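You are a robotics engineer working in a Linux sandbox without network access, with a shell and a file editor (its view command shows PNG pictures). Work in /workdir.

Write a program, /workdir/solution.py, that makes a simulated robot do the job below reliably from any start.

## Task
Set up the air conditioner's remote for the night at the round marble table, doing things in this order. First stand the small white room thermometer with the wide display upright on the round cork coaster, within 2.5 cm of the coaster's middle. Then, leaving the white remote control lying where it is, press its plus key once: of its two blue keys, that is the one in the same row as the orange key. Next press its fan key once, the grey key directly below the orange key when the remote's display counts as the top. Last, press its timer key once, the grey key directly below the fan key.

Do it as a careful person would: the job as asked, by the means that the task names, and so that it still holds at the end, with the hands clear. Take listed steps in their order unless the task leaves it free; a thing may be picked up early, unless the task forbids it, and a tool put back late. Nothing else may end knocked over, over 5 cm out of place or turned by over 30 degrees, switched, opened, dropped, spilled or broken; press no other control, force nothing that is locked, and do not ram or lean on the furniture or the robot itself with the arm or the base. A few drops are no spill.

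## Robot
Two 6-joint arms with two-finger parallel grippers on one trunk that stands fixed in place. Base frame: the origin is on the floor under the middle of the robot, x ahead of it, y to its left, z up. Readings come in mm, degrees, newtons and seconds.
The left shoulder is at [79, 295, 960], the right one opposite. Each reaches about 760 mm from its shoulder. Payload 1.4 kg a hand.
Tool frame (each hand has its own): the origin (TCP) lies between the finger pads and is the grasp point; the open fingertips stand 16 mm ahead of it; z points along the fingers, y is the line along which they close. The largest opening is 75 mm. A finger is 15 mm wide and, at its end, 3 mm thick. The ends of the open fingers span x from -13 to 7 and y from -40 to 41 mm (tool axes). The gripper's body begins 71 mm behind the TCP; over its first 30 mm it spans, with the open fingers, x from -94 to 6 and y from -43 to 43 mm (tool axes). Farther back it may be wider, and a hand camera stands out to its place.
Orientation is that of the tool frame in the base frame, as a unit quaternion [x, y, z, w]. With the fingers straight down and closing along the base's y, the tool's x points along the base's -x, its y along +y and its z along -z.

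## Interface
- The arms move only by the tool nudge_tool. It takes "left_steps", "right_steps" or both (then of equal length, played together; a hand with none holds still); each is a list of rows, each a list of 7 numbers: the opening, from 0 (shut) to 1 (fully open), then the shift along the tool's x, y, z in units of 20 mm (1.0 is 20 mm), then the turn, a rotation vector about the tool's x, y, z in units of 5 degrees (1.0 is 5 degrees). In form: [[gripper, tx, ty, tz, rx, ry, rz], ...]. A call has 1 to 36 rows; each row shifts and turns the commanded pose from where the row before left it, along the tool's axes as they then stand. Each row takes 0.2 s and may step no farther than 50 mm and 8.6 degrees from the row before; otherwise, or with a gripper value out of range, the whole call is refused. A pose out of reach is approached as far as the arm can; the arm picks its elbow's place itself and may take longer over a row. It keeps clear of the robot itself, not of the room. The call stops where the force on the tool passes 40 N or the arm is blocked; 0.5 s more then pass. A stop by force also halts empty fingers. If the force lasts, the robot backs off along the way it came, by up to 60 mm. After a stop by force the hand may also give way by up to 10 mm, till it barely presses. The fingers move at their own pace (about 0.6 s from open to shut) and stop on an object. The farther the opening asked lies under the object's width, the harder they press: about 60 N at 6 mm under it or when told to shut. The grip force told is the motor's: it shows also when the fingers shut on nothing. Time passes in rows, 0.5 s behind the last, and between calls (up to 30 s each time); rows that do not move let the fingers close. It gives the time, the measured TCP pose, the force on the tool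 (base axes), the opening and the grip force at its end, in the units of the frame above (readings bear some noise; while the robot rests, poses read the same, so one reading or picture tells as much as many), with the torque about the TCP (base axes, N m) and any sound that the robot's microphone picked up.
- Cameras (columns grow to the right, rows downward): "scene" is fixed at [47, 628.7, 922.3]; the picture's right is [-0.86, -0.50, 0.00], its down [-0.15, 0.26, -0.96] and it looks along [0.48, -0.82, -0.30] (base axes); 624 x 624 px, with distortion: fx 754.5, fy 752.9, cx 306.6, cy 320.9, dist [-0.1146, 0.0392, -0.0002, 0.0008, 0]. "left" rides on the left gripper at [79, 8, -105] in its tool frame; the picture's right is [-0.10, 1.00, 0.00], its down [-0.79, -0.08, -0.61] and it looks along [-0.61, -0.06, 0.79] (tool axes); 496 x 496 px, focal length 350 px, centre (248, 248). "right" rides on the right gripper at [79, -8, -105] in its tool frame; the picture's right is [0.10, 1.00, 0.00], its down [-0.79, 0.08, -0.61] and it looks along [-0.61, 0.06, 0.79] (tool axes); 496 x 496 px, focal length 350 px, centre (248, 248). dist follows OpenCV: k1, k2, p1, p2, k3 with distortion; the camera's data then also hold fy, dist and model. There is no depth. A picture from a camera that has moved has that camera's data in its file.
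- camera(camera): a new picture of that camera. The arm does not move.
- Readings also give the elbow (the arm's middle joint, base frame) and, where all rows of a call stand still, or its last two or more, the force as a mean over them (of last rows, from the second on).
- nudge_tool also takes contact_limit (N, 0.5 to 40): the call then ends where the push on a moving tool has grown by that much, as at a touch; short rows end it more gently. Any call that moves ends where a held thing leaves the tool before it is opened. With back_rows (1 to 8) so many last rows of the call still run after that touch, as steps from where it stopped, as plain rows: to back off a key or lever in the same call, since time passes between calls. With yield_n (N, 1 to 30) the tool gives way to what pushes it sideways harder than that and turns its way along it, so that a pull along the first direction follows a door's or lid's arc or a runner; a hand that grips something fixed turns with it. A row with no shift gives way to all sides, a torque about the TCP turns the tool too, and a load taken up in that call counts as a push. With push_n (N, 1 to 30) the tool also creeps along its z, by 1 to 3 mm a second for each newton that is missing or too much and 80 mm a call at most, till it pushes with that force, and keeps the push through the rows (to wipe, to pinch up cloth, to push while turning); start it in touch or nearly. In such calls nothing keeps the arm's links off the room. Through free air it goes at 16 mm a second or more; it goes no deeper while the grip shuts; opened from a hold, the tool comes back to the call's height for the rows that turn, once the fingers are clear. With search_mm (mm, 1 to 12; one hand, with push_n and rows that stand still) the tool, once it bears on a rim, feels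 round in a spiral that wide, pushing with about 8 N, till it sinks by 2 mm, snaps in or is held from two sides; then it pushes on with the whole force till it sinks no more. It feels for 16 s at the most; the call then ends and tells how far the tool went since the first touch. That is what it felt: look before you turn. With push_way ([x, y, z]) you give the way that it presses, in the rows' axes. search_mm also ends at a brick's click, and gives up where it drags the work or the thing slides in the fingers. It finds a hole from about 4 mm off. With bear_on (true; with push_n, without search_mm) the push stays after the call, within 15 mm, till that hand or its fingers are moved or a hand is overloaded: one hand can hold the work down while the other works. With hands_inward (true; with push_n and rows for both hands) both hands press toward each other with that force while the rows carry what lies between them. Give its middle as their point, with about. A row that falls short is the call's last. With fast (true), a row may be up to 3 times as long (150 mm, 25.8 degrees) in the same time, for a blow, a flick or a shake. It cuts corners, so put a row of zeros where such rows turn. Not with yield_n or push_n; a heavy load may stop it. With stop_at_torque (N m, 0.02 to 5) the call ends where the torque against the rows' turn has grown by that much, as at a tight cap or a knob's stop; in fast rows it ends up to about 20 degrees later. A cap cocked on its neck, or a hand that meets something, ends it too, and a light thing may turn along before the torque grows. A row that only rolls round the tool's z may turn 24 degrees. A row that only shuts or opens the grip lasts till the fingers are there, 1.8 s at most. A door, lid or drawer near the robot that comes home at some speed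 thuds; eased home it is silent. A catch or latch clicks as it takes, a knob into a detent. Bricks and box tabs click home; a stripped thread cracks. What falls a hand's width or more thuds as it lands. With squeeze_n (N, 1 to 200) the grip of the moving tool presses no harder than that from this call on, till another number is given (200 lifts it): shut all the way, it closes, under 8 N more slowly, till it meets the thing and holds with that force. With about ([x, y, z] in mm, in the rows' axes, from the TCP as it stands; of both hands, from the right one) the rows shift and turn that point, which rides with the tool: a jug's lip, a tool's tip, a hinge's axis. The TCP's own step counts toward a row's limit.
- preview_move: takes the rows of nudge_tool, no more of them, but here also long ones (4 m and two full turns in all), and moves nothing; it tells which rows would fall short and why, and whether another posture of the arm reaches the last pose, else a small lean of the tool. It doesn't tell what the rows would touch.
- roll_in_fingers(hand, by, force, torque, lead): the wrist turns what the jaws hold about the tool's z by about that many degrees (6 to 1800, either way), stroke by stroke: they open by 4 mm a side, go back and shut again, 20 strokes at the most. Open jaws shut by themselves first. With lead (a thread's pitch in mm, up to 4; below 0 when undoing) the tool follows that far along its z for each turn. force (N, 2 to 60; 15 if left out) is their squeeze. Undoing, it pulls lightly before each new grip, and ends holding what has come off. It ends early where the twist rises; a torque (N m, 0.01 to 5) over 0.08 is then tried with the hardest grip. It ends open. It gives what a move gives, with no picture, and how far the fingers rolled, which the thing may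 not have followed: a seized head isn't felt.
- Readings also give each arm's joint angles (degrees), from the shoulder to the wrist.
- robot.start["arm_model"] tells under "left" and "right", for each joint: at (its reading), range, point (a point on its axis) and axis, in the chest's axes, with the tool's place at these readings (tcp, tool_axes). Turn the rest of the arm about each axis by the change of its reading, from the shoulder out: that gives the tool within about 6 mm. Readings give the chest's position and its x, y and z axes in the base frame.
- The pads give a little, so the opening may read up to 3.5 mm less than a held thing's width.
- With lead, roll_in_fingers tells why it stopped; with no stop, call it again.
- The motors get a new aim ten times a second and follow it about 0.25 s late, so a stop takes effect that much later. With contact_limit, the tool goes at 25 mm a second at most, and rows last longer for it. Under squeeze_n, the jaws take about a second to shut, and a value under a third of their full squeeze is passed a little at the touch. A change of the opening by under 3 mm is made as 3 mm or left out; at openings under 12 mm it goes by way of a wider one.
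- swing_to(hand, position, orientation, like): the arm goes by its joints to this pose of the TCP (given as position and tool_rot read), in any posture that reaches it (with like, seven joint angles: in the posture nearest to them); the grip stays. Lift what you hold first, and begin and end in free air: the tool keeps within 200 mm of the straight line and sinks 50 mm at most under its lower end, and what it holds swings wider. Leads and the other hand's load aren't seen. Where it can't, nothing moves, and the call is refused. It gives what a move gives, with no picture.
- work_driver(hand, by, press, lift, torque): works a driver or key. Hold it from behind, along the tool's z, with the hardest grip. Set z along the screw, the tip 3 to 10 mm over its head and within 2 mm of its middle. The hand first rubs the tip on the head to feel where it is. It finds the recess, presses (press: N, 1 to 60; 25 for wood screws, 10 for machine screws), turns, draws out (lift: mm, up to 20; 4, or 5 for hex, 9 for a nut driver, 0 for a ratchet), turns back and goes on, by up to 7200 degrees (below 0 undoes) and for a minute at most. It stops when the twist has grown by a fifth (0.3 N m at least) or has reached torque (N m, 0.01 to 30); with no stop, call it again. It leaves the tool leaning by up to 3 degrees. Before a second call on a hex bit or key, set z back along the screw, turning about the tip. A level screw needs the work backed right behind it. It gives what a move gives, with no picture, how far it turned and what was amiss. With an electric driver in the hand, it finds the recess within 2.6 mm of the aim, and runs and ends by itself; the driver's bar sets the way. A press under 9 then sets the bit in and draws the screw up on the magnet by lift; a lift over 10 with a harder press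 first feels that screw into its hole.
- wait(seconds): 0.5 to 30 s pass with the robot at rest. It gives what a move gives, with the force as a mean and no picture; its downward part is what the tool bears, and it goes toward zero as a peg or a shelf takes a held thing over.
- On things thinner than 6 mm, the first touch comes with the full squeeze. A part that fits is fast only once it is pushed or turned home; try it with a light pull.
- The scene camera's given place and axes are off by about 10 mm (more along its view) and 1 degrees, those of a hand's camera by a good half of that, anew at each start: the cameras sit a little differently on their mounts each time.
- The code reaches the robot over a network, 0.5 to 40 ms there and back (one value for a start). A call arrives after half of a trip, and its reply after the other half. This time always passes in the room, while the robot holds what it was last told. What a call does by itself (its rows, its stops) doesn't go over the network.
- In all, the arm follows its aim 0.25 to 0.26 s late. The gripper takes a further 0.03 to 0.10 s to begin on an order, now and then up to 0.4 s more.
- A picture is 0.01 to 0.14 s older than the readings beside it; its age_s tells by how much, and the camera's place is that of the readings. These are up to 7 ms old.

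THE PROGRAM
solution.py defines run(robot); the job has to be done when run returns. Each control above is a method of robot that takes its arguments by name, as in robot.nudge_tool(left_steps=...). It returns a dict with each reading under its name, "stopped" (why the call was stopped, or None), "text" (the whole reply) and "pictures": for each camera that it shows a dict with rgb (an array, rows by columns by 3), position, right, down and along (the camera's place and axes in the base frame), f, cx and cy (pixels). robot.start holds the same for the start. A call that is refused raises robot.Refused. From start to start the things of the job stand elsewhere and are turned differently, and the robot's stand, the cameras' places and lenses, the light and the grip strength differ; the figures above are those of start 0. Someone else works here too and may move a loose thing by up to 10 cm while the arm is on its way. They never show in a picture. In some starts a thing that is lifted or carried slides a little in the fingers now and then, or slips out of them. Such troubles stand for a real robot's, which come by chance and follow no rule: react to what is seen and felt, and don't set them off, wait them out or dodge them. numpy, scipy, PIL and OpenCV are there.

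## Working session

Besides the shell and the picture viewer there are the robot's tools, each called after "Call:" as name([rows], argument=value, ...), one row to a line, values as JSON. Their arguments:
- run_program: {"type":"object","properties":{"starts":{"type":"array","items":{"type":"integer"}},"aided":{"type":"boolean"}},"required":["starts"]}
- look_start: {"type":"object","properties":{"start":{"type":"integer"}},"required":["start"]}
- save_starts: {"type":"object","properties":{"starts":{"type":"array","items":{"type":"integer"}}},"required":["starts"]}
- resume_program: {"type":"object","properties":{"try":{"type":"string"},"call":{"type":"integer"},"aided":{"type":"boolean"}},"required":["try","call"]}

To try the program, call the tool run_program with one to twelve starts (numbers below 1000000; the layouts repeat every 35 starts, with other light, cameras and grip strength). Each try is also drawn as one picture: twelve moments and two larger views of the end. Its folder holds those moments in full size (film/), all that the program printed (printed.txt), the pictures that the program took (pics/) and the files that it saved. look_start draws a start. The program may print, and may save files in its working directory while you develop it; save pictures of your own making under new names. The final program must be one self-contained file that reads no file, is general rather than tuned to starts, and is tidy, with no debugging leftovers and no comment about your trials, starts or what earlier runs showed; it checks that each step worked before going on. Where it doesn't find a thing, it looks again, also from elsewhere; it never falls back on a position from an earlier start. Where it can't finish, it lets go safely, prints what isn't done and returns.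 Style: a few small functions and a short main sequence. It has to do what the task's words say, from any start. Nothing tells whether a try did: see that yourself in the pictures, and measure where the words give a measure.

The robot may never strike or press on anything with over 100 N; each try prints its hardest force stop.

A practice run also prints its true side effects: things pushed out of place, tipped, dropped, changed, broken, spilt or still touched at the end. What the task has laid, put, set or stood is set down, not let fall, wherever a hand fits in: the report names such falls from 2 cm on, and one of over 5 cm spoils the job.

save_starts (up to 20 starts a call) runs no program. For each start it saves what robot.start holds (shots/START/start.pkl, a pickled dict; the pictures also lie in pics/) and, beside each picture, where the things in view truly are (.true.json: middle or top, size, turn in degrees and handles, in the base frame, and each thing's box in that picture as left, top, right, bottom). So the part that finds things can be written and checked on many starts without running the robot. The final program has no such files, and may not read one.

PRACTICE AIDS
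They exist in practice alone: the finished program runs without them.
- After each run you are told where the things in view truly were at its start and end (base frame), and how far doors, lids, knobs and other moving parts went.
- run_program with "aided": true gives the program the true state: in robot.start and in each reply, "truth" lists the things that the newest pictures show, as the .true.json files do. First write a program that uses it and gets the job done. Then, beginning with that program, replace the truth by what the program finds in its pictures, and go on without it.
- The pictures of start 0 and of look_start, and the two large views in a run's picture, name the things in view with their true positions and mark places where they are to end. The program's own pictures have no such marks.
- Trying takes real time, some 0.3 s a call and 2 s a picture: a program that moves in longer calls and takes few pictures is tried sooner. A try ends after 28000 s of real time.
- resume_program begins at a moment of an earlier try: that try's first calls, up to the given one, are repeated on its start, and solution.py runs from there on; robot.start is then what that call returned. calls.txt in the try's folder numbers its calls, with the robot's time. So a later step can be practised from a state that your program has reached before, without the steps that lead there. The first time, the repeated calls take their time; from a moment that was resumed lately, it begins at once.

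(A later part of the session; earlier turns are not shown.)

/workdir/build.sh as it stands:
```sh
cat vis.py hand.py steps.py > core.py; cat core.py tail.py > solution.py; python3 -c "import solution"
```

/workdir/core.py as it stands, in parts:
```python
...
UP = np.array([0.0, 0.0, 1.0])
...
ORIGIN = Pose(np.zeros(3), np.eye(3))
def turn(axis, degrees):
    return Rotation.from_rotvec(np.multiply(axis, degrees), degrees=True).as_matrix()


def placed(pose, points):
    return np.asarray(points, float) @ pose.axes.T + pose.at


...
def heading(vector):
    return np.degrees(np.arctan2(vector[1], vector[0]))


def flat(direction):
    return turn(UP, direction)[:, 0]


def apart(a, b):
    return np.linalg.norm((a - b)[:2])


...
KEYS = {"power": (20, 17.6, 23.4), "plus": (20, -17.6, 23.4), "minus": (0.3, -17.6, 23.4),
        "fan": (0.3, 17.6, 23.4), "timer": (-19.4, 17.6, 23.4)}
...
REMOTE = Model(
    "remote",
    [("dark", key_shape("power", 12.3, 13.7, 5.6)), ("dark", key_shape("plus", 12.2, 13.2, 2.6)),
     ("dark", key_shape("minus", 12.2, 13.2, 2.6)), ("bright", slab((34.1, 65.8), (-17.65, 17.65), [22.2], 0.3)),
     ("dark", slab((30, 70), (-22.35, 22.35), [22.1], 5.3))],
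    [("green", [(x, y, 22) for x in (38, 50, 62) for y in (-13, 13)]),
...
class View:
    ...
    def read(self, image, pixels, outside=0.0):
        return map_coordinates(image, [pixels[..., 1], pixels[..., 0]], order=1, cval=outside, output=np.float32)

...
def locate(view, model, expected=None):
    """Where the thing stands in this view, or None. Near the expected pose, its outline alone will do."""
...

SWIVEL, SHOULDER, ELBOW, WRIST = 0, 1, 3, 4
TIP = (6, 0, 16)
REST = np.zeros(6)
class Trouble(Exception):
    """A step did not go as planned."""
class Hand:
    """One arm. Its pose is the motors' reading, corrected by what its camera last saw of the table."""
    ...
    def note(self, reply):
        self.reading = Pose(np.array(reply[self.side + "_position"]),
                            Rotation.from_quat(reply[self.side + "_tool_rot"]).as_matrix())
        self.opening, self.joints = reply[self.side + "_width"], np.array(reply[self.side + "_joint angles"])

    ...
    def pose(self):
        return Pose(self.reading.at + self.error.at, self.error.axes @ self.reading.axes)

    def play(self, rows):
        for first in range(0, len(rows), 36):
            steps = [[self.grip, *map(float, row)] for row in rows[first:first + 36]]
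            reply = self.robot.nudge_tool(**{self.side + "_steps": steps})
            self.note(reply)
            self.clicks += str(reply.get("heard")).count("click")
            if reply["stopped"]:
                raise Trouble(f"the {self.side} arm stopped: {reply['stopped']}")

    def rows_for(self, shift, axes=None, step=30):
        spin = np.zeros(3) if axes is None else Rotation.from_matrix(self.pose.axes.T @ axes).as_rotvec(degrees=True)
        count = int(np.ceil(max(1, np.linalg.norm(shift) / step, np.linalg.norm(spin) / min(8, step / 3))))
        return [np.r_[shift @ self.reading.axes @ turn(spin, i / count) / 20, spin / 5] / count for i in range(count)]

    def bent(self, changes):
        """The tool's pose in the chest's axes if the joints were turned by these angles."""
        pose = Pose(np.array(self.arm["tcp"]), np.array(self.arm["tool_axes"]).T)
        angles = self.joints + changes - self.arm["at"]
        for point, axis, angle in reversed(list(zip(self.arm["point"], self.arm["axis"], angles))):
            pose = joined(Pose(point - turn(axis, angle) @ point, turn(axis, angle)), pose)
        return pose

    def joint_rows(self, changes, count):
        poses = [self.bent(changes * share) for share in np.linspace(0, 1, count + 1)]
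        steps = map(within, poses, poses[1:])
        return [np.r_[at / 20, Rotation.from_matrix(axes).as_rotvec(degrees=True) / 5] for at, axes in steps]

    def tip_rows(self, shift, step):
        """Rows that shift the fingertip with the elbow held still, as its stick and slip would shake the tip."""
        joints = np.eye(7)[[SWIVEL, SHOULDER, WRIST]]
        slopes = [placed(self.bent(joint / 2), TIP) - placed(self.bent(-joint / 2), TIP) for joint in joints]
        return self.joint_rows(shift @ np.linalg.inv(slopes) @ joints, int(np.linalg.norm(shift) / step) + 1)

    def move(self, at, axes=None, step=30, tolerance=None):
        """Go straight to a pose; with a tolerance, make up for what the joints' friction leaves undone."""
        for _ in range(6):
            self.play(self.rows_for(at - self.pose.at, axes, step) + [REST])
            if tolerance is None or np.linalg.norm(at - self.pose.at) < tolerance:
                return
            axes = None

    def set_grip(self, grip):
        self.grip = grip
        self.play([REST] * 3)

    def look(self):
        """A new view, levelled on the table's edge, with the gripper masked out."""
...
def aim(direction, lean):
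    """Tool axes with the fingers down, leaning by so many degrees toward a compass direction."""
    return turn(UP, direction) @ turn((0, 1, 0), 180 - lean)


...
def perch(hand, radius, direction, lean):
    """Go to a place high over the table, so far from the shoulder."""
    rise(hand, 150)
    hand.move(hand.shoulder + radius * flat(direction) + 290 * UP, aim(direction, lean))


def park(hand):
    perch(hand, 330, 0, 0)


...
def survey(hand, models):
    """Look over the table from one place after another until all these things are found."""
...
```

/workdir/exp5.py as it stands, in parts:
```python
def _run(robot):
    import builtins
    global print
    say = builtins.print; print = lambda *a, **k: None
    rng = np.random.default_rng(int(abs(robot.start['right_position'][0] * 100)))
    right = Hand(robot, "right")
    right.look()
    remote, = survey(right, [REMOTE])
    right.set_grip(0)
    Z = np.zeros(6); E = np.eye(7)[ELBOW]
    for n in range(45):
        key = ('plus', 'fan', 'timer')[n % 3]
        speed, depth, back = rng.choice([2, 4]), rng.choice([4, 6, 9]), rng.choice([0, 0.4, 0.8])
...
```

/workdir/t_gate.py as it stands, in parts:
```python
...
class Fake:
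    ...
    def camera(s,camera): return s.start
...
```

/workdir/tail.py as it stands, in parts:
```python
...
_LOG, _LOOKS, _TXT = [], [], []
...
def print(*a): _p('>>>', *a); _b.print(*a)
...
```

```bash
cd /workdir && cat > exp6.py <<'E'


def _run(robot):
    robot.start = dict(robot.start, pictures=robot.camera(camera='left')['pictures'])
    print([q for q in robot.start if not q.startswith(('left', 'right', 'chest'))])
    h = Hand.__new__(Hand); h.robot, h.side, h.grip, h.error = robot, 'left', 1, ORIGIN; h.note(robot.start)
    def go(tag, rows):
        r = robot.nudge_tool(left_steps=[[1, *map(float, x)] for x in rows]); h.note(r)
        print(tag, r['stopped'], h.reading.at, h.joints, {q: str(r[q])[:200] for q in r if not q.startswith(('left', 'right', 'chest', 'truth', 'text'))}, [x[:300] for x in r['text'].split('\n') if not x.startswith(('left_', 'right_', 'chest', 'time', 'truth'))])
    rows = h.rows_for(np.array([370, 60, 840]) - h.pose.at, aim(-20, 0))
    print(robot.preview_move(left_steps=[[1, *map(float, x)] for x in rows])['text'][:700])
    go('up', rows)
    r = robot.swing_to(hand='left', position=[370, 60, 840], orientation=Rotation.from_matrix(aim(-20, 0)).as_quat().tolist())
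    print(r['stopped'], r['left_position'], r['left_joint angles'])
E
cat core.py tail.py exp6.py > solution.py
```

```text
(no output)
```

Call:
resume_program(try="012_start9", call=20)

```text
start 9: the program ran to its end; ended at 26 s after 4 calls; force stops 0; side effects: none; picture: runs/014_start9/film.png
truly, at the start (base frame, mm): room thermometer middle [309.0, 111.0, 592.0], turned -90.0 degrees; coaster top [480.0, 139.0, 556.0], turned 42.0 degrees; white remote plus key middle [418.0, -29.0, 573.0], slid to -0.0 (shut 0.0, open 1.0); white remote fan key middle [396.0, 5.0, 573.0], slid to -0.0 (shut 0.0, open 1.0); white remote timer key middle [377.0, 4.0, 573.0], slid to -0.0 (shut 0.0, open 1.0); white remote light key middle [379.0, -31.0, 573.0], slid to -0.0 (shut 0.0, open 1.0); white remote minus key middle [398.0, -30.0, 573.0], slid to -0.0 (shut 0.0, open 1.0); white remote turbo key middle [378.0, -14.0, 573.0], slid to -0.0 (shut 0.0, open 1.0); white remote swing key middle [397.0, -13.0, 573.0], slid to -0.0 (shut 0.0, open 1.0); white remote mode key middle [417.0, -11.0, 573.0], slid to -0.0 (shut 0.0, open 1.0); white remote control middle [397.0, -13.0, 561.0], turned -86.0 degrees; white remote power key middle [416.0, 6.0, 573.0], slid to -0.0 (shut 0.0, open 1.0); round marble table middle [445.0, 18.0, 275.0], turned -90.0 degrees; remote stand middle [624.0, -62.0, 600.0], turned -90.0 degrees; coaster middle [480.0, 139.0, 553.0], turned 42.0 degrees
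truly, at the end (base frame, mm): room thermometer middle [309.0, 111.0, 592.0], turned -90.0 degrees; coaster top [480.0, 139.0, 556.0], turned 42.0 degrees; white remote plus key middle [418.0, -29.0, 573.0], slid to -0.0 (shut 0.0, open 1.0); white remote fan key middle [396.0, 5.0, 573.0], slid to -0.0 (shut 0.0, open 1.0); white remote timer key middle [377.0, 4.0, 573.0], slid to -0.0 (shut 0.0, open 1.0); white remote battery lid middle [348.0, -16.0, 552.0], slid to 0.0 (shut 0.0, open 54.0); white remote turbo key middle [378.0, -14.0, 573.0], slid to -0.0 (shut 0.0, open 1.0); white remote light key middle [379.0, -31.0, 573.0], slid to -0.0 (shut 0.0, open 1.0); white remote swing key middle [397.0, -13.0, 573.0], slid to -0.0 (shut 0.0, open 1.0); white remote minus key middle [398.0, -30.0, 573.0], slid to -0.0 (shut 0.0, open 1.0); white remote control middle [397.0, -13.0, 561.0], turned -86.0 degrees; white remote power key middle [416.0, 6.0, 573.0], slid to -0.0 (shut 0.0, open 1.0); white remote mode key middle [417.0, -11.0, 573.0], slid to -0.0 (shut 0.0, open 1.0); round marble table middle [445.0, 18.0, 275.0], turned -90.0 degrees; coaster middle [480.0, 139.0, 553.0], turned 42.0 degrees; remote stand middle [624.0, -62.0, 600.0], turned -90.0 degrees
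truly, parts that move: white remote plus key slides from 0 (shut) to 1 (open) mm: -0 at the start, -0 to -0 on the way, -0 at the end; white remote fan key slides from 0 (shut) to 1 (open) mm: -0 at the start, -0 to -0 on the way, -0 at the end; white remote timer key slides from 0 (shut) to 1 (open) mm: -0 at the start, -0 to -0 on the way, -0 at the end; white remote light key slides from 0 (shut) to 1 (open) mm: -0 at the start, -0 to -0 on the way, -0 at the end; white remote minus key slides from 0 (shut) to 1 (open) mm: -0 at the start, -0 to -0 on the way, -0 at the end; white remote turbo key slides from 0 (shut) to 1 (open) mm: -0 at the start, -0 to -0 on the way, -0 at the end; white remote swing key slides from 0 (shut) to 1 (open) mm: -0 at the start, -0 to -0 on the way, -0 at the end; white remote mode key slides from 0 (shut) to 1 (open) mm: -0 at the start, -0 to -0 on the way, -0 at the end
['stopped', 'text', 'time', 'head pan, tilt', 'pictures', 'arm_model']
left hand would fall short: row 1, 2, 3, 4, 5, 6, 7 (row 1: the arm would meet the robot's body; short by 28.0 mm and 4.0 degrees; another posture of the arm reaches the last pose)
up None [256.   -1.7 695.9] [ 61.8  41.6   0.  124.7  -5.3 110.3  41.4] {'stopped': 'None', 'time': '26.2', 'head pan, tilt': '[5.1, 68.8]', 'pictures': '{}'} ["left hand out of reach, approached as far as the arm can: row 1 (row 1: the arm would meet the robot's body; short by 27.0 mm and 4.0 degrees)", "left joints allow a turn about the tool's z of: [20.0, 0.0]", 'head pan, tilt: [5.1, 68.8]']
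Traceback (most recent call last):
  File "solution.py", line 657, in run
    try: _run(_Robot(robot))
         ~~~~^^^^^^^^^^^^^^^
  File "solution.py", line 680, in _run
    r = robot.swing_to(hand='left', position=[370, 60, 840], orientation=Rotation.from_matrix(aim(-20, 0)).as_quat().tolist())
  File "solution.py", line 649, in call
    o = getattr(s.r, n)(**k); _LOG.append(o)
Refused: it found no way there; nothing moved

heard [] looks 0
```

```bash
cd /workdir && python3 - <<'E'
s=open('hand.py').read()
a=s.index('    def tip_rows('); b=s.index('    def move(')
s=s[:a]+'''    def tip_way(self, joint):
        """How the fingertip moves for each degree of a joint's turn."""
        return placed(self.bent(joint / 2), TIP) - placed(self.bent(-joint / 2), TIP)

    def tip_rows(self, shift, step):
        """Rows that shift the fingertip with the elbow held still, as its stick and slip would shake the tip."""
        joints = np.array([SWIVEL, SHOULDER, WRIST])
        changes = shift @ np.linalg.inv([self.tip_way(joint) for joint in joints]) @ joints
        return self.joint_rows(changes, int(np.linalg.norm(shift) / step) + 1)

'''+s[b:]
s=s.replace("SWIVEL, SHOULDER, ELBOW, WRIST = 0, 1, 3, 4","SWIVEL, SHOULDER, ELBOW, WRIST = np.eye(7)[[0, 1, 3, 4]]")
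s=s.replace('''                raise Trouble(f"the {self.side} arm stopped: {reply['stopped']}")
''','''                raise Trouble(f"the {self.side} arm stopped: {reply['stopped']}")
            if "out of reach" in reply["text"]:
                raise Trouble(f"the {self.side} arm can't get there")
''')
open('hand.py','w').write(s)
E
sh build.sh; cat > exp7.py <<'E'


def _run(robot):
    rng = np.random.default_rng(int(abs(robot.start['right_position'][0] * 100)))
    hand = Hand(robot, "right")
    hand.look()
    remote, = survey(hand, [REMOTE])
    hand.set_grip(0)
    out = []
    for n in range(45):
        key = ('plus', 'fan', 'timer')[n % 3]
        speed, depth, flex = rng.choice([2, 4]), rng.choice([6, 9, 12]), rng.choice([0, 1])
        target = placed(remote, KEYS[key]); direction = heading(target - hand.shoulder)
        lean = np.clip((apart(target, hand.shoulder) - 446) * 0.235, 12, 45)
        axes = aim(direction, lean + 6)
        hand.move(target + 55 * UP + 42 * flat(direction) - axes @ TIP, axes)
        if flex: hand.play(hand.joint_rows(3 * ELBOW, 3) + [REST] + hand.joint_rows(-0.4 * ELBOW, 1))
        remote = locate(hand.look(), REMOTE, remote)
        misses = []; c0 = hand.clicks
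        for height in (30, 18, 10, 10, 10):
            arc = hand.tip_way(SHOULDER); arc /= arc[2]
            off = placed(hand.pose, TIP) - placed(remote, KEYS[key])
            hand.play(hand.tip_rows(min(height, off[2]) * arc - off, 6))
            remote = locate(hand.look(), REMOTE, remote)
            off = placed(hand.pose, TIP) - placed(remote, KEYS[key])
            miss = (off - arc * off[2]) @ turn(UP, direction); miss[2] = off[2]
            misses.append(miss.round(1).tolist())
            if np.linalg.norm(miss[:2]) < 2 and off[2] < 14: break
        c1 = hand.clicks; j0 = hand.joints
        tr = [t['centre'] for t in [o for o in _LOG if 'truth' in o][-1]['truth'] if t['name'] == 'white remote control']
        arc = hand.tip_way(SHOULDER); down = -SHOULDER * (off[2] + depth) / arc[2]
        hand.play(hand.joint_rows(down, int((off[2] + depth) / speed) + 1) + [REST] + hand.joint_rows(-SHOULDER * -45 / arc[2], 5))
        out.append(f'{lean:.0f} {key} s{speed} d{depth} f{flex} N {hand.clicks - c1} {c1 - c0} {np.array(tr)[:, :2].ravel()} el {j0[3]} dj {(hand.joints - j0)[[1, 3, 4]]} ' + str(misses).replace(',', ''))
        _LOOKS.clear(); del _LOG[:-8]
    open('res.txt', 'w').write('\n'.join(out) + '\n')
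    _LOG.clear()
    left = Hand(robot, "left"); left.look(); park(hand); perch(left, 370, -30, 0)
    if robot.start['left_position'][0] > 400: return
    for lean in (50, 35, 20):
        for x in (200, 230, 260, 290, 600):
            line = ''
            for y in (-100, -50, 0, 50, 100, 150, 200, 260):
                axes = aim(-90, lean); a = np.array([x, y + 105, 686.])
                rows = left.rows_for(a - left.pose.at, axes) + [np.r_[np.array([0, -100, -72]) @ axes / 20 / 5, 0, 0, 0]] * 5
                t = robot.preview_move(left_steps=[[1, *map(float, r)] for r in rows])['text']
                line += ' B' if 'body' in t else ' x' if 'short' in t else ' .'
            open('res.txt', 'a').write(f'{lean} {x} {line}\n')
E
cat core.py tail.py exp7.py > solution.py
```

```text
(no output)
```

Call:
run_program(starts=[0,1], aided=true)

```text
start 0: the program ran to its end; ended at 645 s after 453 calls; force stops 0; side effects: none; picture: runs/015_start0/film.png
truly, at the start (base frame, mm): room thermometer middle [434.0, 161.0, 592.0], turned -90.0 degrees; coaster top [630.0, 81.0, 556.0], turned -135.0 degrees; white remote plus key middle [518.0, -79.0, 573.0], slid to -0.0 (shut 0.0, open 1.0); white remote fan key middle [496.0, -45.0, 573.0], slid to -0.0 (shut 0.0, open 1.0); white remote timer key middle [477.0, -46.0, 573.0], slid to -0.0 (shut 0.0, open 1.0); white remote light key middle [479.0, -82.0, 573.0], slid to -0.0 (shut 0.0, open 1.0); white remote turbo key middle [478.0, -64.0, 573.0], slid to -0.0 (shut 0.0, open 1.0); white remote minus key middle [498.0, -80.0, 573.0], slid to -0.0 (shut 0.0, open 1.0); white remote swing key middle [497.0, -63.0, 573.0], slid to -0.0 (shut 0.0, open 1.0); white remote mode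 key middle [517.0, -61.0, 573.0], slid to -0.0 (shut 0.0, open 1.0); white remote control middle [497.0, -63.0, 561.0], turned -86.0 degrees; white remote power key middle [516.0, -44.0, 573.0], slid to -0.0 (shut 0.0, open 1.0); coaster middle [630.0, 81.0, 553.0], turned -135.0 degrees; round marble table middle [544.0, -32.0, 275.0], turned -90.0 degrees; remote stand middle [724.0, -112.0, 600.0], turned -90.0 degrees
truly, at the end (base frame, mm): room thermometer middle [434.0, 161.0, 592.0], turned -90.0 degrees; coaster top [630.0, 81.0, 556.0], turned -135.0 degrees; white remote plus key middle [516.0, -80.0, 573.0], slid to -0.0 (shut 0.0, open 1.0); white remote fan key middle [493.0, -47.0, 573.0], slid to -0.0 (shut 0.0, open 1.0); white remote timer key middle [474.0, -48.0, 573.0], slid to -0.0 (shut 0.0, open 1.0); white remote turbo key middle [476.0, -66.0, 573.0], slid to -0.0 (shut 0.0, open 1.0); white remote power key middle [513.0, -45.0, 573.0], slid to -0.0 (shut 0.0, open 1.0); white remote swing key middle [494.0, -64.0, 573.0], slid to -0.0 (shut 0.0, open 1.0); white remote light key middle [477.0, -83.0, 573.0], slid to -0.0 (shut 0.0, open 1.0); white remote mode key middle [514.0, -63.0, 573.0], slid to -0.0 (shut 0.0, open 1.0); white remote control middle [495.0, -64.0, 561.0], turned -86.0 degrees; white remote minus key middle [496.0, -82.0, 573.0], slid to -0.0 (shut 0.0, open 1.0); coaster middle [630.0, 81.0, 553.0], turned -135.0 degrees; round marble table middle [544.0, -32.0, 275.0], turned -90.0 degrees
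truly, parts that move: white remote plus key slides from 0 (shut) to 1 (open) mm: -0 at the start, -0 to -0 on the way, -0 at the end; white remote fan key slides from 0 (shut) to 1 (open) mm: -0 at the start, -0 to -0 on the way, -0 at the end; white remote timer key slides from 0 (shut) to 1 (open) mm: -0 at the start, -0 to -0 on the way, -0 at the end; white remote light key slides from 0 (shut) to 1 (open) mm: -0 at the start, -0 to -0 on the way, -0 at the end; white remote turbo key slides from 0 (shut) to 1 (open) mm: -0 at the start, -0 to -0 on the way, -0 at the end; white remote minus key slides from 0 (shut) to 1 (open) mm: -0 at the start, -0 to -0 on the way, -0 at the end; white remote swing key slides from 0 (shut) to 1 (open) mm: -0 at the start, -0 to -0 on the way, -0 at the end; white remote mode key slides from 0 (shut) to 1 (open) mm: -0 at the start, -0 to -0 on the way, -0 at the end
heard [] looks 1

start 1: the program ran to its end; ended at 637 s after 564 calls; force stops 0; side effects: none; picture: runs/015_start1/film.png
truly, at the start (base frame, mm): room thermometer middle [406.0, -2.0, 592.0], turned -90.0 degrees; coaster top [601.0, 38.0, 556.0], turned -131.0 degrees; white remote plus key middle [418.0, -129.0, 573.0], slid to -0.0 (shut 0.0, open 1.0); white remote fan key middle [396.0, -95.0, 573.0], slid to -0.0 (shut 0.0, open 1.0); white remote timer key middle [377.0, -96.0, 573.0], slid to -0.0 (shut 0.0, open 1.0); white remote light key middle [379.0, -131.0, 573.0], slid to -0.0 (shut 0.0, open 1.0); white remote minus key middle [398.0, -130.0, 573.0], slid to -0.0 (shut 0.0, open 1.0); white remote turbo key middle [378.0, -114.0, 573.0], slid to -0.0 (shut 0.0, open 1.0); white remote swing key middle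 [397.0, -113.0, 573.0], slid to -0.0 (shut 0.0, open 1.0); white remote mode key middle [417.0, -111.0, 573.0], slid to -0.0 (shut 0.0, open 1.0); white remote control middle [397.0, -113.0, 561.0], turned -86.0 degrees; white remote power key middle [416.0, -94.0, 573.0], slid to -0.0 (shut 0.0, open 1.0); coaster middle [601.0, 38.0, 553.0], turned -131.0 degrees; remote stand middle [624.0, -162.0, 600.0], turned -90.0 degrees; round marble table middle [444.0, -82.0, 275.0], turned -90.0 degrees
truly, at the end (base frame, mm): room thermometer middle [406.0, -2.0, 592.0], turned -90.0 degrees; coaster top [601.0, 38.0, 556.0], turned -131.0 degrees; white remote plus key middle [415.0, -131.0, 573.0], slid to -0.0 (shut 0.0, open 1.0); white remote fan key middle [393.0, -97.0, 573.0], slid to -0.0 (shut 0.0, open 1.0); white remote timer key middle [374.0, -98.0, 573.0], slid to -0.0 (shut 0.0, open 1.0); white remote light key middle [376.0, -133.0, 573.0], slid to -0.0 (shut 0.0, open 1.0); white remote minus key middle [395.0, -132.0, 573.0], slid to -0.0 (shut 0.0, open 1.0); white remote turbo key middle [375.0, -116.0, 573.0], slid to -0.0 (shut 0.0, open 1.0); white remote swing key middle [394.0, -114.0, 573.0], slid to -0.0 (shut 0.0, open 1.0); white remote mode key middle [414.0, -113.0, 573.0], slid to -0.0 (shut 0.0, open 1.0); white remote control middle [395.0, -114.0, 561.0], turned -86.0 degrees; white remote power key middle [413.0, -95.0, 573.0], slid to -0.0 (shut 0.0, open 1.0); coaster middle [601.0, 38.0, 553.0], turned -131.0 degrees; remote stand middle [624.0, -162.0, 600.0], turned -90.0 degrees; round marble table middle [444.0, -82.0, 275.0], turned -90.0 degrees
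truly, parts that move: white remote plus key slides from 0 (shut) to 1 (open) mm: -0 at the start, -0 to -0 on the way, -0 at the end; white remote fan key slides from 0 (shut) to 1 (open) mm: -0 at the start, -0 to -0 on the way, -0 at the end; white remote timer key slides from 0 (shut) to 1 (open) mm: -0 at the start, -0 to -0 on the way, -0 at the end; white remote light key slides from 0 (shut) to 1 (open) mm: -0 at the start, -0 to -0 on the way, -0 at the end; white remote minus key slides from 0 (shut) to 1 (open) mm: -0 at the start, -0 to -0 on the way, -0 at the end; white remote turbo key slides from 0 (shut) to 1 (open) mm: -0 at the start, -0 to -0 on the way, -0 at the end; white remote swing key slides from 0 (shut) to 1 (open) mm: -0 at the start, -0 to -0 on the way, -0 at the end; white remote mode key slides from 0 (shut) to 1 (open) mm: -0 at the start, -0 to -0 on the way, -0 at the end
heard [] looks 1
```

```bash
cd /workdir && cat runs/015_start0/res.txt | cut -c1-170; cut -c1-60 runs/015_start1/res.txt | awk 'NR<=45{print $4,$7,$8} NR>45' | sort | uniq -c
```

```text
15 plus s2 d12 f1 N 1 0 [497. -63.] el 52.2 dj [-1.4  0.5 -0.1] [[1.0 -2.3 28.9] [2.1 -1.0 22.4] [-0.2 1.3 8.3]]
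14 fan s4 d9 f1 N 1 0 [497. -63.] el 53.2 dj [-0.7 -0.1  0.3] [[-0.8 -1.0 43.0] [0.1 1.3 20.7] [0.7 1.6 11.1]]
12 timer s4 d9 f0 N 1 0 [497. -63.] el 55.4 dj [-2.   0.8 -0.4] [[-0.1 1.9 44.2] [-0.6 2.4 20.6] [-0.0 2.7 9.4] [0.0 0.7 8.8]]
14 plus s4 d12 f1 N 1 0 [497. -63.] el 53.2 dj [-0.7 -0.2  0.3] [[0.1 0.8 43.9] [0.4 0.6 18.2] [0.9 0.4 10.8]]
14 fan s4 d9 f1 N 2 0 [497. -63.] el 53.9 dj [-1.2 -0.3  0.6] [[0.7 -0.8 44.5] [0.7 1.4 16.4] [-0.1 1.5 10.5]]
12 timer s4 d9 f0 N 1 0 [497. -63.] el 55.9 dj [-0.7 -1.3  1.1] [[-0.4 0.9 47.4] [-2.5 1.8 18.2] [-0.1 1.6 9.5]]
14 plus s4 d6 f1 N 1 0 [497. -63.] el 54.8 dj [-1.9 -0.1  0.4] [[-0.2 -0.6 44.8] [2.7 0.3 20.0] [-0.4 0.6 8.5]]
14 fan s4 d9 f1 N 1 0 [497. -63.] el 53.9 dj [-1.3 -0.2 -0.1] [[1.1 -2.3 42.9] [-0.2 0.6 22.5] [-1.7 1.1 8.9]]
12 timer s4 d6 f0 N 0 0 [497. -63.] el 56.7 dj [-1.8 -1.   0.4] [[-3.4 0.8 47.9] [-4.1 1.7 19.1] [-3.5 2.0 8.0] [1.4 0.7 6.2]]
14 plus s2 d6 f0 N 2 0 [497. -63.] el 50.7 dj [-1.7  0.5 -0.2] [[-0.0 -0.4 45.5] [0.2 0.2 19.3] [1.2 0.4 10.0]]
14 fan s4 d6 f0 N 1 0 [497. -63.] el 51.7 dj [-1.7 -1.2  0.5] [[0.1 -2.2 49.9] [-1.7 1.3 21.0] [-2.0 1.6 8.2] [0.3 1.6 6.3]]
12 timer s4 d12 f0 N 1 0 [497. -63.] el 57.2 dj [-1.7  0.5 -0.6] [[0.0 -0.6 47.0] [-0.0 0.1 20.6] [-1.0 0.5 6.7]]
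14 plus s4 d12 f0 N 1 0 [497. -63.] el 51.0 dj [-1.5  0.9 -0.7] [[-1.3 1.9 43.5] [-0.9 1.0 19.7] [-1.4 0.8 9.7]]
14 fan s2 d12 f0 N 2 0 [497. -63.] el 50.1 dj [-0.9  0.3 -0.1] [[-0.0 -0.8 46.5] [-0.5 -0.2 21.8] [0.1 0.1 9.6]]
12 timer s4 d9 f0 N 2 0 [497. -63.] el 56.1 dj [-2.2  0.7 -0.3] [[0.6 -1.1 47.6] [-4.4 1.8 18.8] [-2.6 2.0 8.8] [1.8 1.9 8.4] [1.6 1.3 6.8]]
14 plus s2 d9 f1 N 1 0 [497. -63.] el 53.1 dj [-1.  -0.3 -0.1] [[-0.4 -0.5 41.3] [-0.3 0.1 19.9] [-1.0 0.4 8.9]]
14 fan s4 d12 f0 N 2 0 [496. -63.] el 50.8 dj [-0.7  0.4 -0.5] [[2.6 -1.4 51.6] [-2.3 -0.2 17.4] [-1.2 0.1 10.7]]
12 timer s4 d6 f0 N 1 0 [496. -63.] el 56.8 dj [-0.9 -1.1  0.1] [[0.4 1.3 44.7] [-2.0 2.1 19.3] [-1.5 0.7 11.4]]
14 plus s4 d6 f0 N 1 0 [496. -63.] el 52.2 dj [-1.9  0.  -0.4] [[-1.6 -0.3 44.8] [-2.8 0.2 23.4] [-1.1 0.5 8.2]]
14 fan s2 d12 f0 N 1 0 [496. -63.] el 51.2 dj [-0.9  0.9 -0.3] [[0.7 -1.3 49.7] [-1.4 1.9 19.2] [-0.4 2.0 11.2]]
12 timer s4 d6 f1 N 1 0 [496. -63.] el 59.1 dj [-1.8 -0.4  0.3] [[0.5 -1.1 44.4] [0.7 -0.4 18.8] [-1.8 0.3 8.4]]
14 plus s4 d6 f0 N 1 0 [496. -64.] el 50.7 dj [-1.9  0.4  0. ] [[0.5 2.6 37.9] [-1.5 1.0 21.6] [-0.5 0.1 9.3]]
14 fan s4 d6 f0 N 1 0 [496. -64.] el 51.0 dj [-1.7 -0.3  0.2] [[2.7 -1.6 49.3] [-0.0 0.9 20.3] [-1.0 1.2 8.8]]
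12 timer s2 d6 f0 N 0 0 [496. -64.] el 56.5 dj [-2.7 -0.1  0. ] [[0.4 -0.9 45.8] [-1.9 1.2 18.3] [-1.9 1.5 8.7] [1.6 1.5 7.8] [-0.7 1.6 6.3]]
14 plus s2 d9 f0 N 1 0 [496. -64.] el 50.9 dj [-1.3  1.4 -0.8] [[3.9 0.2 46.4] [-0.5 1.1 17.3] [-0.9 1.1 12.3]]
14 fan s2 d9 f0 N 2 0 [496. -64.] el 50.8 dj [-0.2 -1.1  0.8] [[-1.8 -0.5 47.7] [-2.3 1.0 18.4] [1.2 1.0 12.1]]
12 timer s2 d9 f1 N 1 0 [496. -64.] el 59.9 dj [-0.7 -0.6  0.2] [[-0.2 0.0 40.9] [-0.6 0.9 17.9] [0.7 1.0 10.9]]
14 plus s4 d6 f0 N 1 0 [496. -64.] el 51.0 dj [-2.  -0.5  0.4] [[-3.8 2.2 41.9] [-0.9 1.7 20.3] [-0.3 -0.3 8.3]]
14 fan s2 d12 f1 N 1 0 [496. -64.] el 54.3 dj [-0.4  0.1  0.3] [[0.5 -2.2 40.8] [-0.5 -0.0 25.2] [-0.7 0.4 11.2]]
12 timer s2 d9 f0 N 1 0 [496. -64.] el 56.6 dj [-2.1  0.6 -0.7] [[0.1 1.3 46.7] [-1.9 2.1 19.9] [-1.0 2.0 8.8] [-0.0 -0.2 7.5]]
14 plus s4 d9 f0 N 1 0 [496. -64.] el 49.7 dj [-1.2  0.5 -0.5] [[2.8 0.9 51.5] [-4.1 -0.9 19.4] [-0.5 -1.5 11.1]]
14 fan s4 d12 f0 N 1 0 [496. -64.] el 51.5 dj [-1.  0.  0.] [[0.3 -1.7 45.7] [-2.1 0.9 24.3] [-0.3 1.3 8.7]]
12 timer s2 d9 f0 N 1 0 [496. -64.] el 57.3 dj [-1.3  0.3 -0.1] [[-1.7 -0.2 47.9] [-0.2 0.7 17.4] [-0.8 0.9 12.0]]
14 plus s2 d12 f1 N 1 0 [496. -64.] el 53.0 dj [-0.8 -0.2  0.2] [[0.7 2.3 40.5] [-1.4 -0.9 18.1] [-0.4 -0.7 11.2]]
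14 fan s4 d12 f1 N 1 0 [495. -64.] el 53.7 dj [-1.1  0.5 -0.5] [[-0.4 -1.6 39.7] [0.6 0.6 27.0] [-1.3 1.0 9.4]]
12 timer s4 d6 f1 N 1 0 [495. -64.] el 60.2 dj [-2.3  0.1  0.1] [[1.1 -0.7 42.8] [-0.5 1.1 20.8] [0.1 1.5 8.2]]
14 plus s4 d9 f1 N 1 0 [495. -64.] el 52.8 dj [-0.6  0.2  0.3] [[-1.2 2.3 35.6] [0.7 -0.1 17.9] [0.3 -0.1 12.6]]
14 fan s4 d6 f0 N 1 0 [495. -64.] el 51.8 dj [-1.6 -0.8  0.5] [[0.0 -1.6 47.7] [-3.4 1.4 15.6] [-1.5 1.6 9.2] [0.9 1.5 9.1]]
12 timer s4 d6 f0 N 1 0 [495. -64.] el 58.6 dj [-1.7  0.   0. ] [[-2.8 0.1 44.0] [0.3 0.5 20.6] [-1.1 0.8 10.4]]
14 plus s2 d12 f1 N 1 0 [495. -64.] el 52.8 dj [-0.9 -0.3  0.1] [[-1.9 1.1 37.9] [-2.1 0.6 18.9] [1.1 -0.1 8.3]]
14 fan s4 d12 f0 N 1 0 [495. -64.] el 51.5 dj [-0.6 -0.3  0.4] [[0.9 -3.4 51.8] [-2.2 0.4 21.0] [-1.6 0.6 9.6]]
12 timer s4 d6 f0 N 1 0 [495. -64.] el 57.5 dj [-2.  -0.4  0.5] [[3.1 0.2 47.7] [-1.4 1.2 19.0] [-0.1 1.5 7.7]]
14 plus s4 d6 f1 N 1 0 [495. -64.] el 53.8 dj [-1.1 -0.1  0.1] [[0.2 2.7 44.6] [-0.1 0.6 16.5] [-0.3 0.3 10.3]]
14 fan s2 d9 f1 N 1 0 [495. -64.] el 53.6 dj [-1.9  0.3  0.2] [[-0.1 -4.2 45.2] [-0.5 2.1 18.0] [-1.6 2.4 7.6] [1.1 2.3 7.5] [1.1 1.3 7.5]]
12 timer s2 d12 f1 N 1 0 [495. -64.] el 60.6 dj [-1.1 -0.2  0.1] [[-0.4 -1.9 43.5] [-0.7 -0.3 20.4] [-0.2 0.3 8.3]]
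      1 20 200  B B B B B B B B
      1 20 230  . . . . . . . .
      1 20 260  . . . . . . . .
      1 20 290  . . . . . . . .
      1 20 600  x x x x x x x x
      1 35 200  B B B B B B B x
      1 35 230  . . B B B . . x
      1 35 260  . . . . . . . x
      1 35 290  . . . . . . . x
      1 35 600  x x x x x x x x
      1 50 200  B B B B B B x x
      1 50 230  B B B B B . x x
      1 50 260  . . . . . . x x
      1 50 290  . . . . . . x x
      1 50 600  x x x x x x x x
     14 d12 1 0
      2 d12 2 0
     13 d6 1 0
     16 d9 1 0
```

```bash
cd /workdir && cat > exp8.py <<'E'


def _run(robot):
    rng = np.random.default_rng(int(abs(robot.start['right_position'][0] * 100)))
    hand = Hand(robot, "right")
    hand.look()
    remote, = survey(hand, [REMOTE])
    hand.set_grip(0)
    out = []
    kinds = [(14, .2), (14, .5), (14, 'S'), (25, .3), (25, .6), (25, 'S'), (40, 'S'), (40, 'W'), (55, 'W'), (55, 'S')]
    for n in range(170):
        key = ('plus', 'fan', 'timer')[n % 3]
        lean, kind = kinds[n % len(kinds)]
        speed, depth = rng.choice([2, 4]), rng.choice([7, 10])
        target = placed(remote, KEYS[key]); direction = heading(target - hand.shoulder)
        axes = aim(direction, lean + (12 if kind == 'W' else 5))
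        try:
            hand.move(target + 50 * UP + (35 if isinstance(kind, str) else 50 * kind) * flat(direction) - axes @ TIP, axes)
            hand.play(hand.joint_rows(3 * ELBOW, 3) + [REST] + hand.joint_rows(-0.4 * ELBOW, 1))
            c0 = hand.clicks
            for i, height in enumerate((30, 18, 10, 10, 10)):
                arc = hand.tip_way(SHOULDER if kind == 'S' else WRIST) if isinstance(kind, str) else UP + kind * flat(direction); arc /= arc[2]
                off = placed(hand.pose, TIP) - placed(remote, KEYS[key])
                hand.play(hand.tip_rows(min(height, off[2]) * arc - off, 6))
                if i < 2: remote = locate(hand.look(), REMOTE, remote) or remote
                off = placed(hand.pose, TIP) - placed(remote, KEYS[key])
                miss = (off - arc * off[2]) @ turn(UP, direction); miss[2] = off[2]
                if np.linalg.norm(miss[:2]) < 2.5 and off[2] < 14: break
            c1 = hand.clicks; j0 = hand.joints
            hand.play(hand.tip_rows(-arc * (off[2] + depth), speed * np.linalg.norm(arc)))
            c2 = hand.clicks; j1 = hand.joints; low = (placed(hand.pose, TIP) - placed(remote, KEYS[key])) @ turn(UP, direction); T = [t for t in _LOG[-1]['truth'] if 'now' in t and t['now'] > .05]
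            J = WRIST if kind == 'W' else SHOULDER
            hand.play(hand.joint_rows(J * 45 / hand.tip_way(J)[2], 6))
            out.append(f'{lean} {kind} {key} s{speed} d{depth} N {c2 - c1} {hand.clicks - c2} {c1 - c0} el {j0[3]} dj {(j1 - j0)[[1, 3, 4]]} miss {miss} low {low} ' + str([(t['name'][13:-4], t['now']) for t in T]))
        except Trouble as t:
            out.append(f'{lean} {kind} trouble {t}'); hand.move(hand.pose.at + 30 * UP)
        _LOOKS.clear(); del _LOG[:-8]; _TXT.clear()
    open('res.txt', 'w').write('\n'.join(out) + '\n')
    _LOG.clear()
E
cat core.py tail.py exp8.py > solution.py
```

```text
(no output)
```

Call:
run_program(starts=[0], aided=true)

```text
start 0: the program ran to its end; ended at 108 s after 82 calls; force stops 0; side effects: none; picture: runs/016_start0/film.png
truly, at the start (base frame, mm): room thermometer middle [434.0, 161.0, 592.0], turned -90.0 degrees; coaster top [630.0, 81.0, 556.0], turned -135.0 degrees; white remote plus key middle [518.0, -79.0, 573.0], slid to -0.0 (shut 0.0, open 1.0); white remote fan key middle [496.0, -45.0, 573.0], slid to -0.0 (shut 0.0, open 1.0); white remote timer key middle [477.0, -46.0, 573.0], slid to -0.0 (shut 0.0, open 1.0); white remote light key middle [479.0, -82.0, 573.0], slid to -0.0 (shut 0.0, open 1.0); white remote turbo key middle [478.0, -64.0, 573.0], slid to -0.0 (shut 0.0, open 1.0); white remote minus key middle [498.0, -80.0, 573.0], slid to -0.0 (shut 0.0, open 1.0); white remote swing key middle [497.0, -63.0, 573.0], slid to -0.0 (shut 0.0, open 1.0); white remote mode key middle [517.0, -61.0, 573.0], slid to -0.0 (shut 0.0, open 1.0); white remote control middle [497.0, -63.0, 561.0], turned -86.0 degrees; white remote power key middle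 [516.0, -44.0, 573.0], slid to -0.0 (shut 0.0, open 1.0); coaster middle [630.0, 81.0, 553.0], turned -135.0 degrees; round marble table middle [544.0, -32.0, 275.0], turned -90.0 degrees; remote stand middle [724.0, -112.0, 600.0], turned -90.0 degrees
truly, at the end (base frame, mm): room thermometer middle [434.0, 161.0, 592.0], turned -90.0 degrees; coaster top [630.0, 81.0, 556.0], turned -135.0 degrees; white remote plus key middle [521.0, -77.0, 573.0], slid to -0.0 (shut 0.0, open 1.0); white remote fan key middle [498.0, -44.0, 573.0], slid to -0.0 (shut 0.0, open 1.0); white remote timer key middle [479.0, -45.0, 573.0], slid to -0.0 (shut 0.0, open 1.0); white remote turbo key middle [481.0, -63.0, 573.0], slid to -0.0 (shut 0.0, open 1.0); white remote swing key middle [500.0, -61.0, 573.0], slid to -0.0 (shut 0.0, open 1.0); white remote power key middle [518.0, -42.0, 573.0], slid to -0.0 (shut 0.0, open 1.0); white remote light key middle [482.0, -80.0, 573.0], slid to -0.0 (shut 0.0, open 1.0); white remote mode key middle [520.0, -60.0, 573.0], slid to -0.0 (shut 0.0, open 1.0); white remote minus key middle [501.0, -79.0, 573.0], slid to -0.0 (shut 0.0, open 1.0); white remote control middle [500.0, -61.0, 561.0], turned -86.0 degrees; round marble table middle [544.0, -32.0, 275.0], turned -90.0 degrees; coaster middle [630.0, 81.0, 553.0], turned -135.0 degrees; remote stand middle [724.0, -112.0, 600.0], turned -90.0 degrees
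truly, parts that move: white remote plus key slides from 0 (shut) to 1 (open) mm: -0 at the start, -0 to 1.2 on the way, -0 at the end; white remote fan key slides from 0 (shut) to 1 (open) mm: -0 at the start, -0 to 1.2 on the way, -0 at the end; white remote timer key slides from 0 (shut) to 1 (open) mm: -0 at the start, -0 to 1.2 on the way, -0 at the end; white remote light key slides from 0 (shut) to 1 (open) mm: -0 at the start, -0 to -0 on the way, -0 at the end; white remote turbo key slides from 0 (shut) to 1 (open) mm: -0 at the start, -0 to -0 on the way, -0 at the end; white remote minus key slides from 0 (shut) to 1 (open) mm: -0 at the start, -0 to -0 on the way, -0 at the end; white remote swing key slides from 0 (shut) to 1 (open) mm: -0 at the start, -0 to -0 on the way, -0 at the end; white remote mode key slides from 0 (shut) to 1 (open) mm: -0 at the start, -0 to -0 on the way, -0 at the end
Traceback (most recent call last):
  File "solution.py", line 663, in run
    try: _run(_Robot(robot))
         ~~~~^^^^^^^^^^^^^^^
  File "solution.py", line 697, in _run
    hand.play(hand.tip_rows(min(height, off[2]) * arc - off, 6))
    ~~~~~~~~~^^^^^^^^^^^^^^^^^^^^^^^^^^^^^^^^^^^^^^^^^^^^^^^^^^^
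  File "solution.py", line 314, in play
    reply = self.robot.nudge_tool(**{self.side + "_steps": steps})
  File "solution.py", line 655, in call
    o = getattr(s.r, n)(**k); _LOG.append(o)
Refused: row 1 steps farther than a row can; nothing moved

heard ['click, click'] looks 0
```

```bash
cd /workdir && cat > st.py <<'E'
import sys,collections
D=collections.defaultdict(list)
for f in sys.argv[1:]:
    for l in open(f'runs/{f}/res.txt'):
        w=l.split()
        D[w[0],w[1]].append('T' if 'trouble' in l else w[6]+(f'+{w[7]}' if w[7]!='0' else '')+('!' if w[8]!='0' else ''))
for k in sorted(D): print(k,' '.join(D[k]))
E
python3 st.py 016_start0; grep -v " N 1 0 0" runs/016_start0/res.txt | sort | cut -c1-170 | head -40
```

```text
Traceback (most recent call last):
  File "/workdir/st.py", line 4, in <module>
    for l in open(f'runs/{f}/res.txt'):
             ~~~~^^^^^^^^^^^^^^^^^^^^^
FileNotFoundError: [Errno 2] No such file or directory: 'runs/016_start0/res.txt'
grep: runs/016_start0/res.txt: No such file or directory
```

```bash
cd /workdir && sed -i "s/    kinds = .*/    kinds = [(14, .2), (14, .5), (14, 'S'), (22, .3), (22, .55), (22, 'S'), (30, .55), (30, 'S'), (30, 1.1), (9, .1)]/; s/except Trouble as t/except (Trouble, robot.Refused) as t/" exp8.py && cat core.py tail.py exp8.py > solution.py
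```

```text
(no output)
```

Call:
run_program(starts=[0], aided=true)

```text
start 0: the program ran to its end; ended at 2191 s after 1578 calls; force stops 0; side effects: none; picture: runs/017_start0/film.png
truly, at the start (base frame, mm): room thermometer middle [434.0, 161.0, 592.0], turned -90.0 degrees; coaster top [630.0, 81.0, 556.0], turned -135.0 degrees; white remote plus key middle [518.0, -79.0, 573.0], slid to -0.0 (shut 0.0, open 1.0); white remote fan key middle [496.0, -45.0, 573.0], slid to -0.0 (shut 0.0, open 1.0); white remote timer key middle [477.0, -46.0, 573.0], slid to -0.0 (shut 0.0, open 1.0); white remote light key middle [479.0, -82.0, 573.0], slid to -0.0 (shut 0.0, open 1.0); white remote turbo key middle [478.0, -64.0, 573.0], slid to -0.0 (shut 0.0, open 1.0); white remote minus key middle [498.0, -80.0, 573.0], slid to -0.0 (shut 0.0, open 1.0); white remote swing key middle [497.0, -63.0, 573.0], slid to -0.0 (shut 0.0, open 1.0); white remote mode key middle [517.0, -61.0, 573.0], slid to -0.0 (shut 0.0, open 1.0); white remote control middle [497.0, -63.0, 561.0], turned -86.0 degrees; white remote power key middle [516.0, -44.0, 573.0], slid to -0.0 (shut 0.0, open 1.0); coaster middle [630.0, 81.0, 553.0], turned -135.0 degrees; round marble table middle [544.0, -32.0, 275.0], turned -90.0 degrees; remote stand middle [724.0, -112.0, 600.0], turned -90.0 degrees
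truly, at the end (base frame, mm): room thermometer middle [434.0, 161.0, 592.0], turned -90.0 degrees; coaster top [630.0, 81.0, 556.0], turned -135.0 degrees; white remote plus key middle [542.0, -67.0, 573.0], slid to -0.0 (shut 0.0, open 1.0); white remote fan key middle [520.0, -34.0, 573.0], slid to -0.0 (shut 0.0, open 1.0); white remote timer key middle [501.0, -35.0, 573.0], slid to -0.0 (shut 0.0, open 1.0); white remote power key middle [540.0, -32.0, 573.0], slid to -0.0 (shut 0.0, open 1.0); white remote mode key middle [541.0, -50.0, 573.0], slid to -0.0 (shut 0.0, open 1.0); white remote swing key middle [521.0, -51.0, 573.0], slid to -0.0 (shut 0.0, open 1.0); white remote control middle [522.0, -51.0, 561.0], turned -86.0 degrees; white remote turbo key middle [502.0, -52.0, 573.0], slid to -0.0 (shut 0.0, open 1.0); white remote minus key middle [522.0, -69.0, 573.0], slid to -0.0 (shut 0.0, open 1.0); white remote light key middle [503.0, -70.0, 573.0], slid to -0.0 (shut 0.0, open 1.0); round marble table middle [545.0, -32.0, 275.0], turned -90.0 degrees; coaster middle [630.0, 81.0, 553.0], turned -135.0 degrees; remote stand middle [724.0, -112.0, 600.0], turned -90.0 degrees
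truly, parts that move: white remote plus key slides from 0 (shut) to 1 (open) mm: -0 at the start, -0 to 1.2 on the way, -0 at the end; white remote fan key slides from 0 (shut) to 1 (open) mm: -0 at the start, -0 to 1.2 on the way, -0 at the end; white remote timer key slides from 0 (shut) to 1 (open) mm: -0 at the start, -0 to 1.2 on the way, -0 at the end; white remote light key slides from 0 (shut) to 1 (open) mm: -0 at the start, -0 to -0 on the way, -0 at the end; white remote turbo key slides from 0 (shut) to 1 (open) mm: -0 at the start, -0 to -0 on the way, -0 at the end; white remote minus key slides from 0 (shut) to 1 (open) mm: -0 at the start, -0 to -0 on the way, -0 at the end; white remote swing key slides from 0 (shut) to 1 (open) mm: -0 at the start, -0 to -0 on the way, -0 at the end; white remote mode key slides from 0 (shut) to 1 (open) mm: -0 at the start, -0 to -0 on the way, -0 at the end
heard [] looks 0
```

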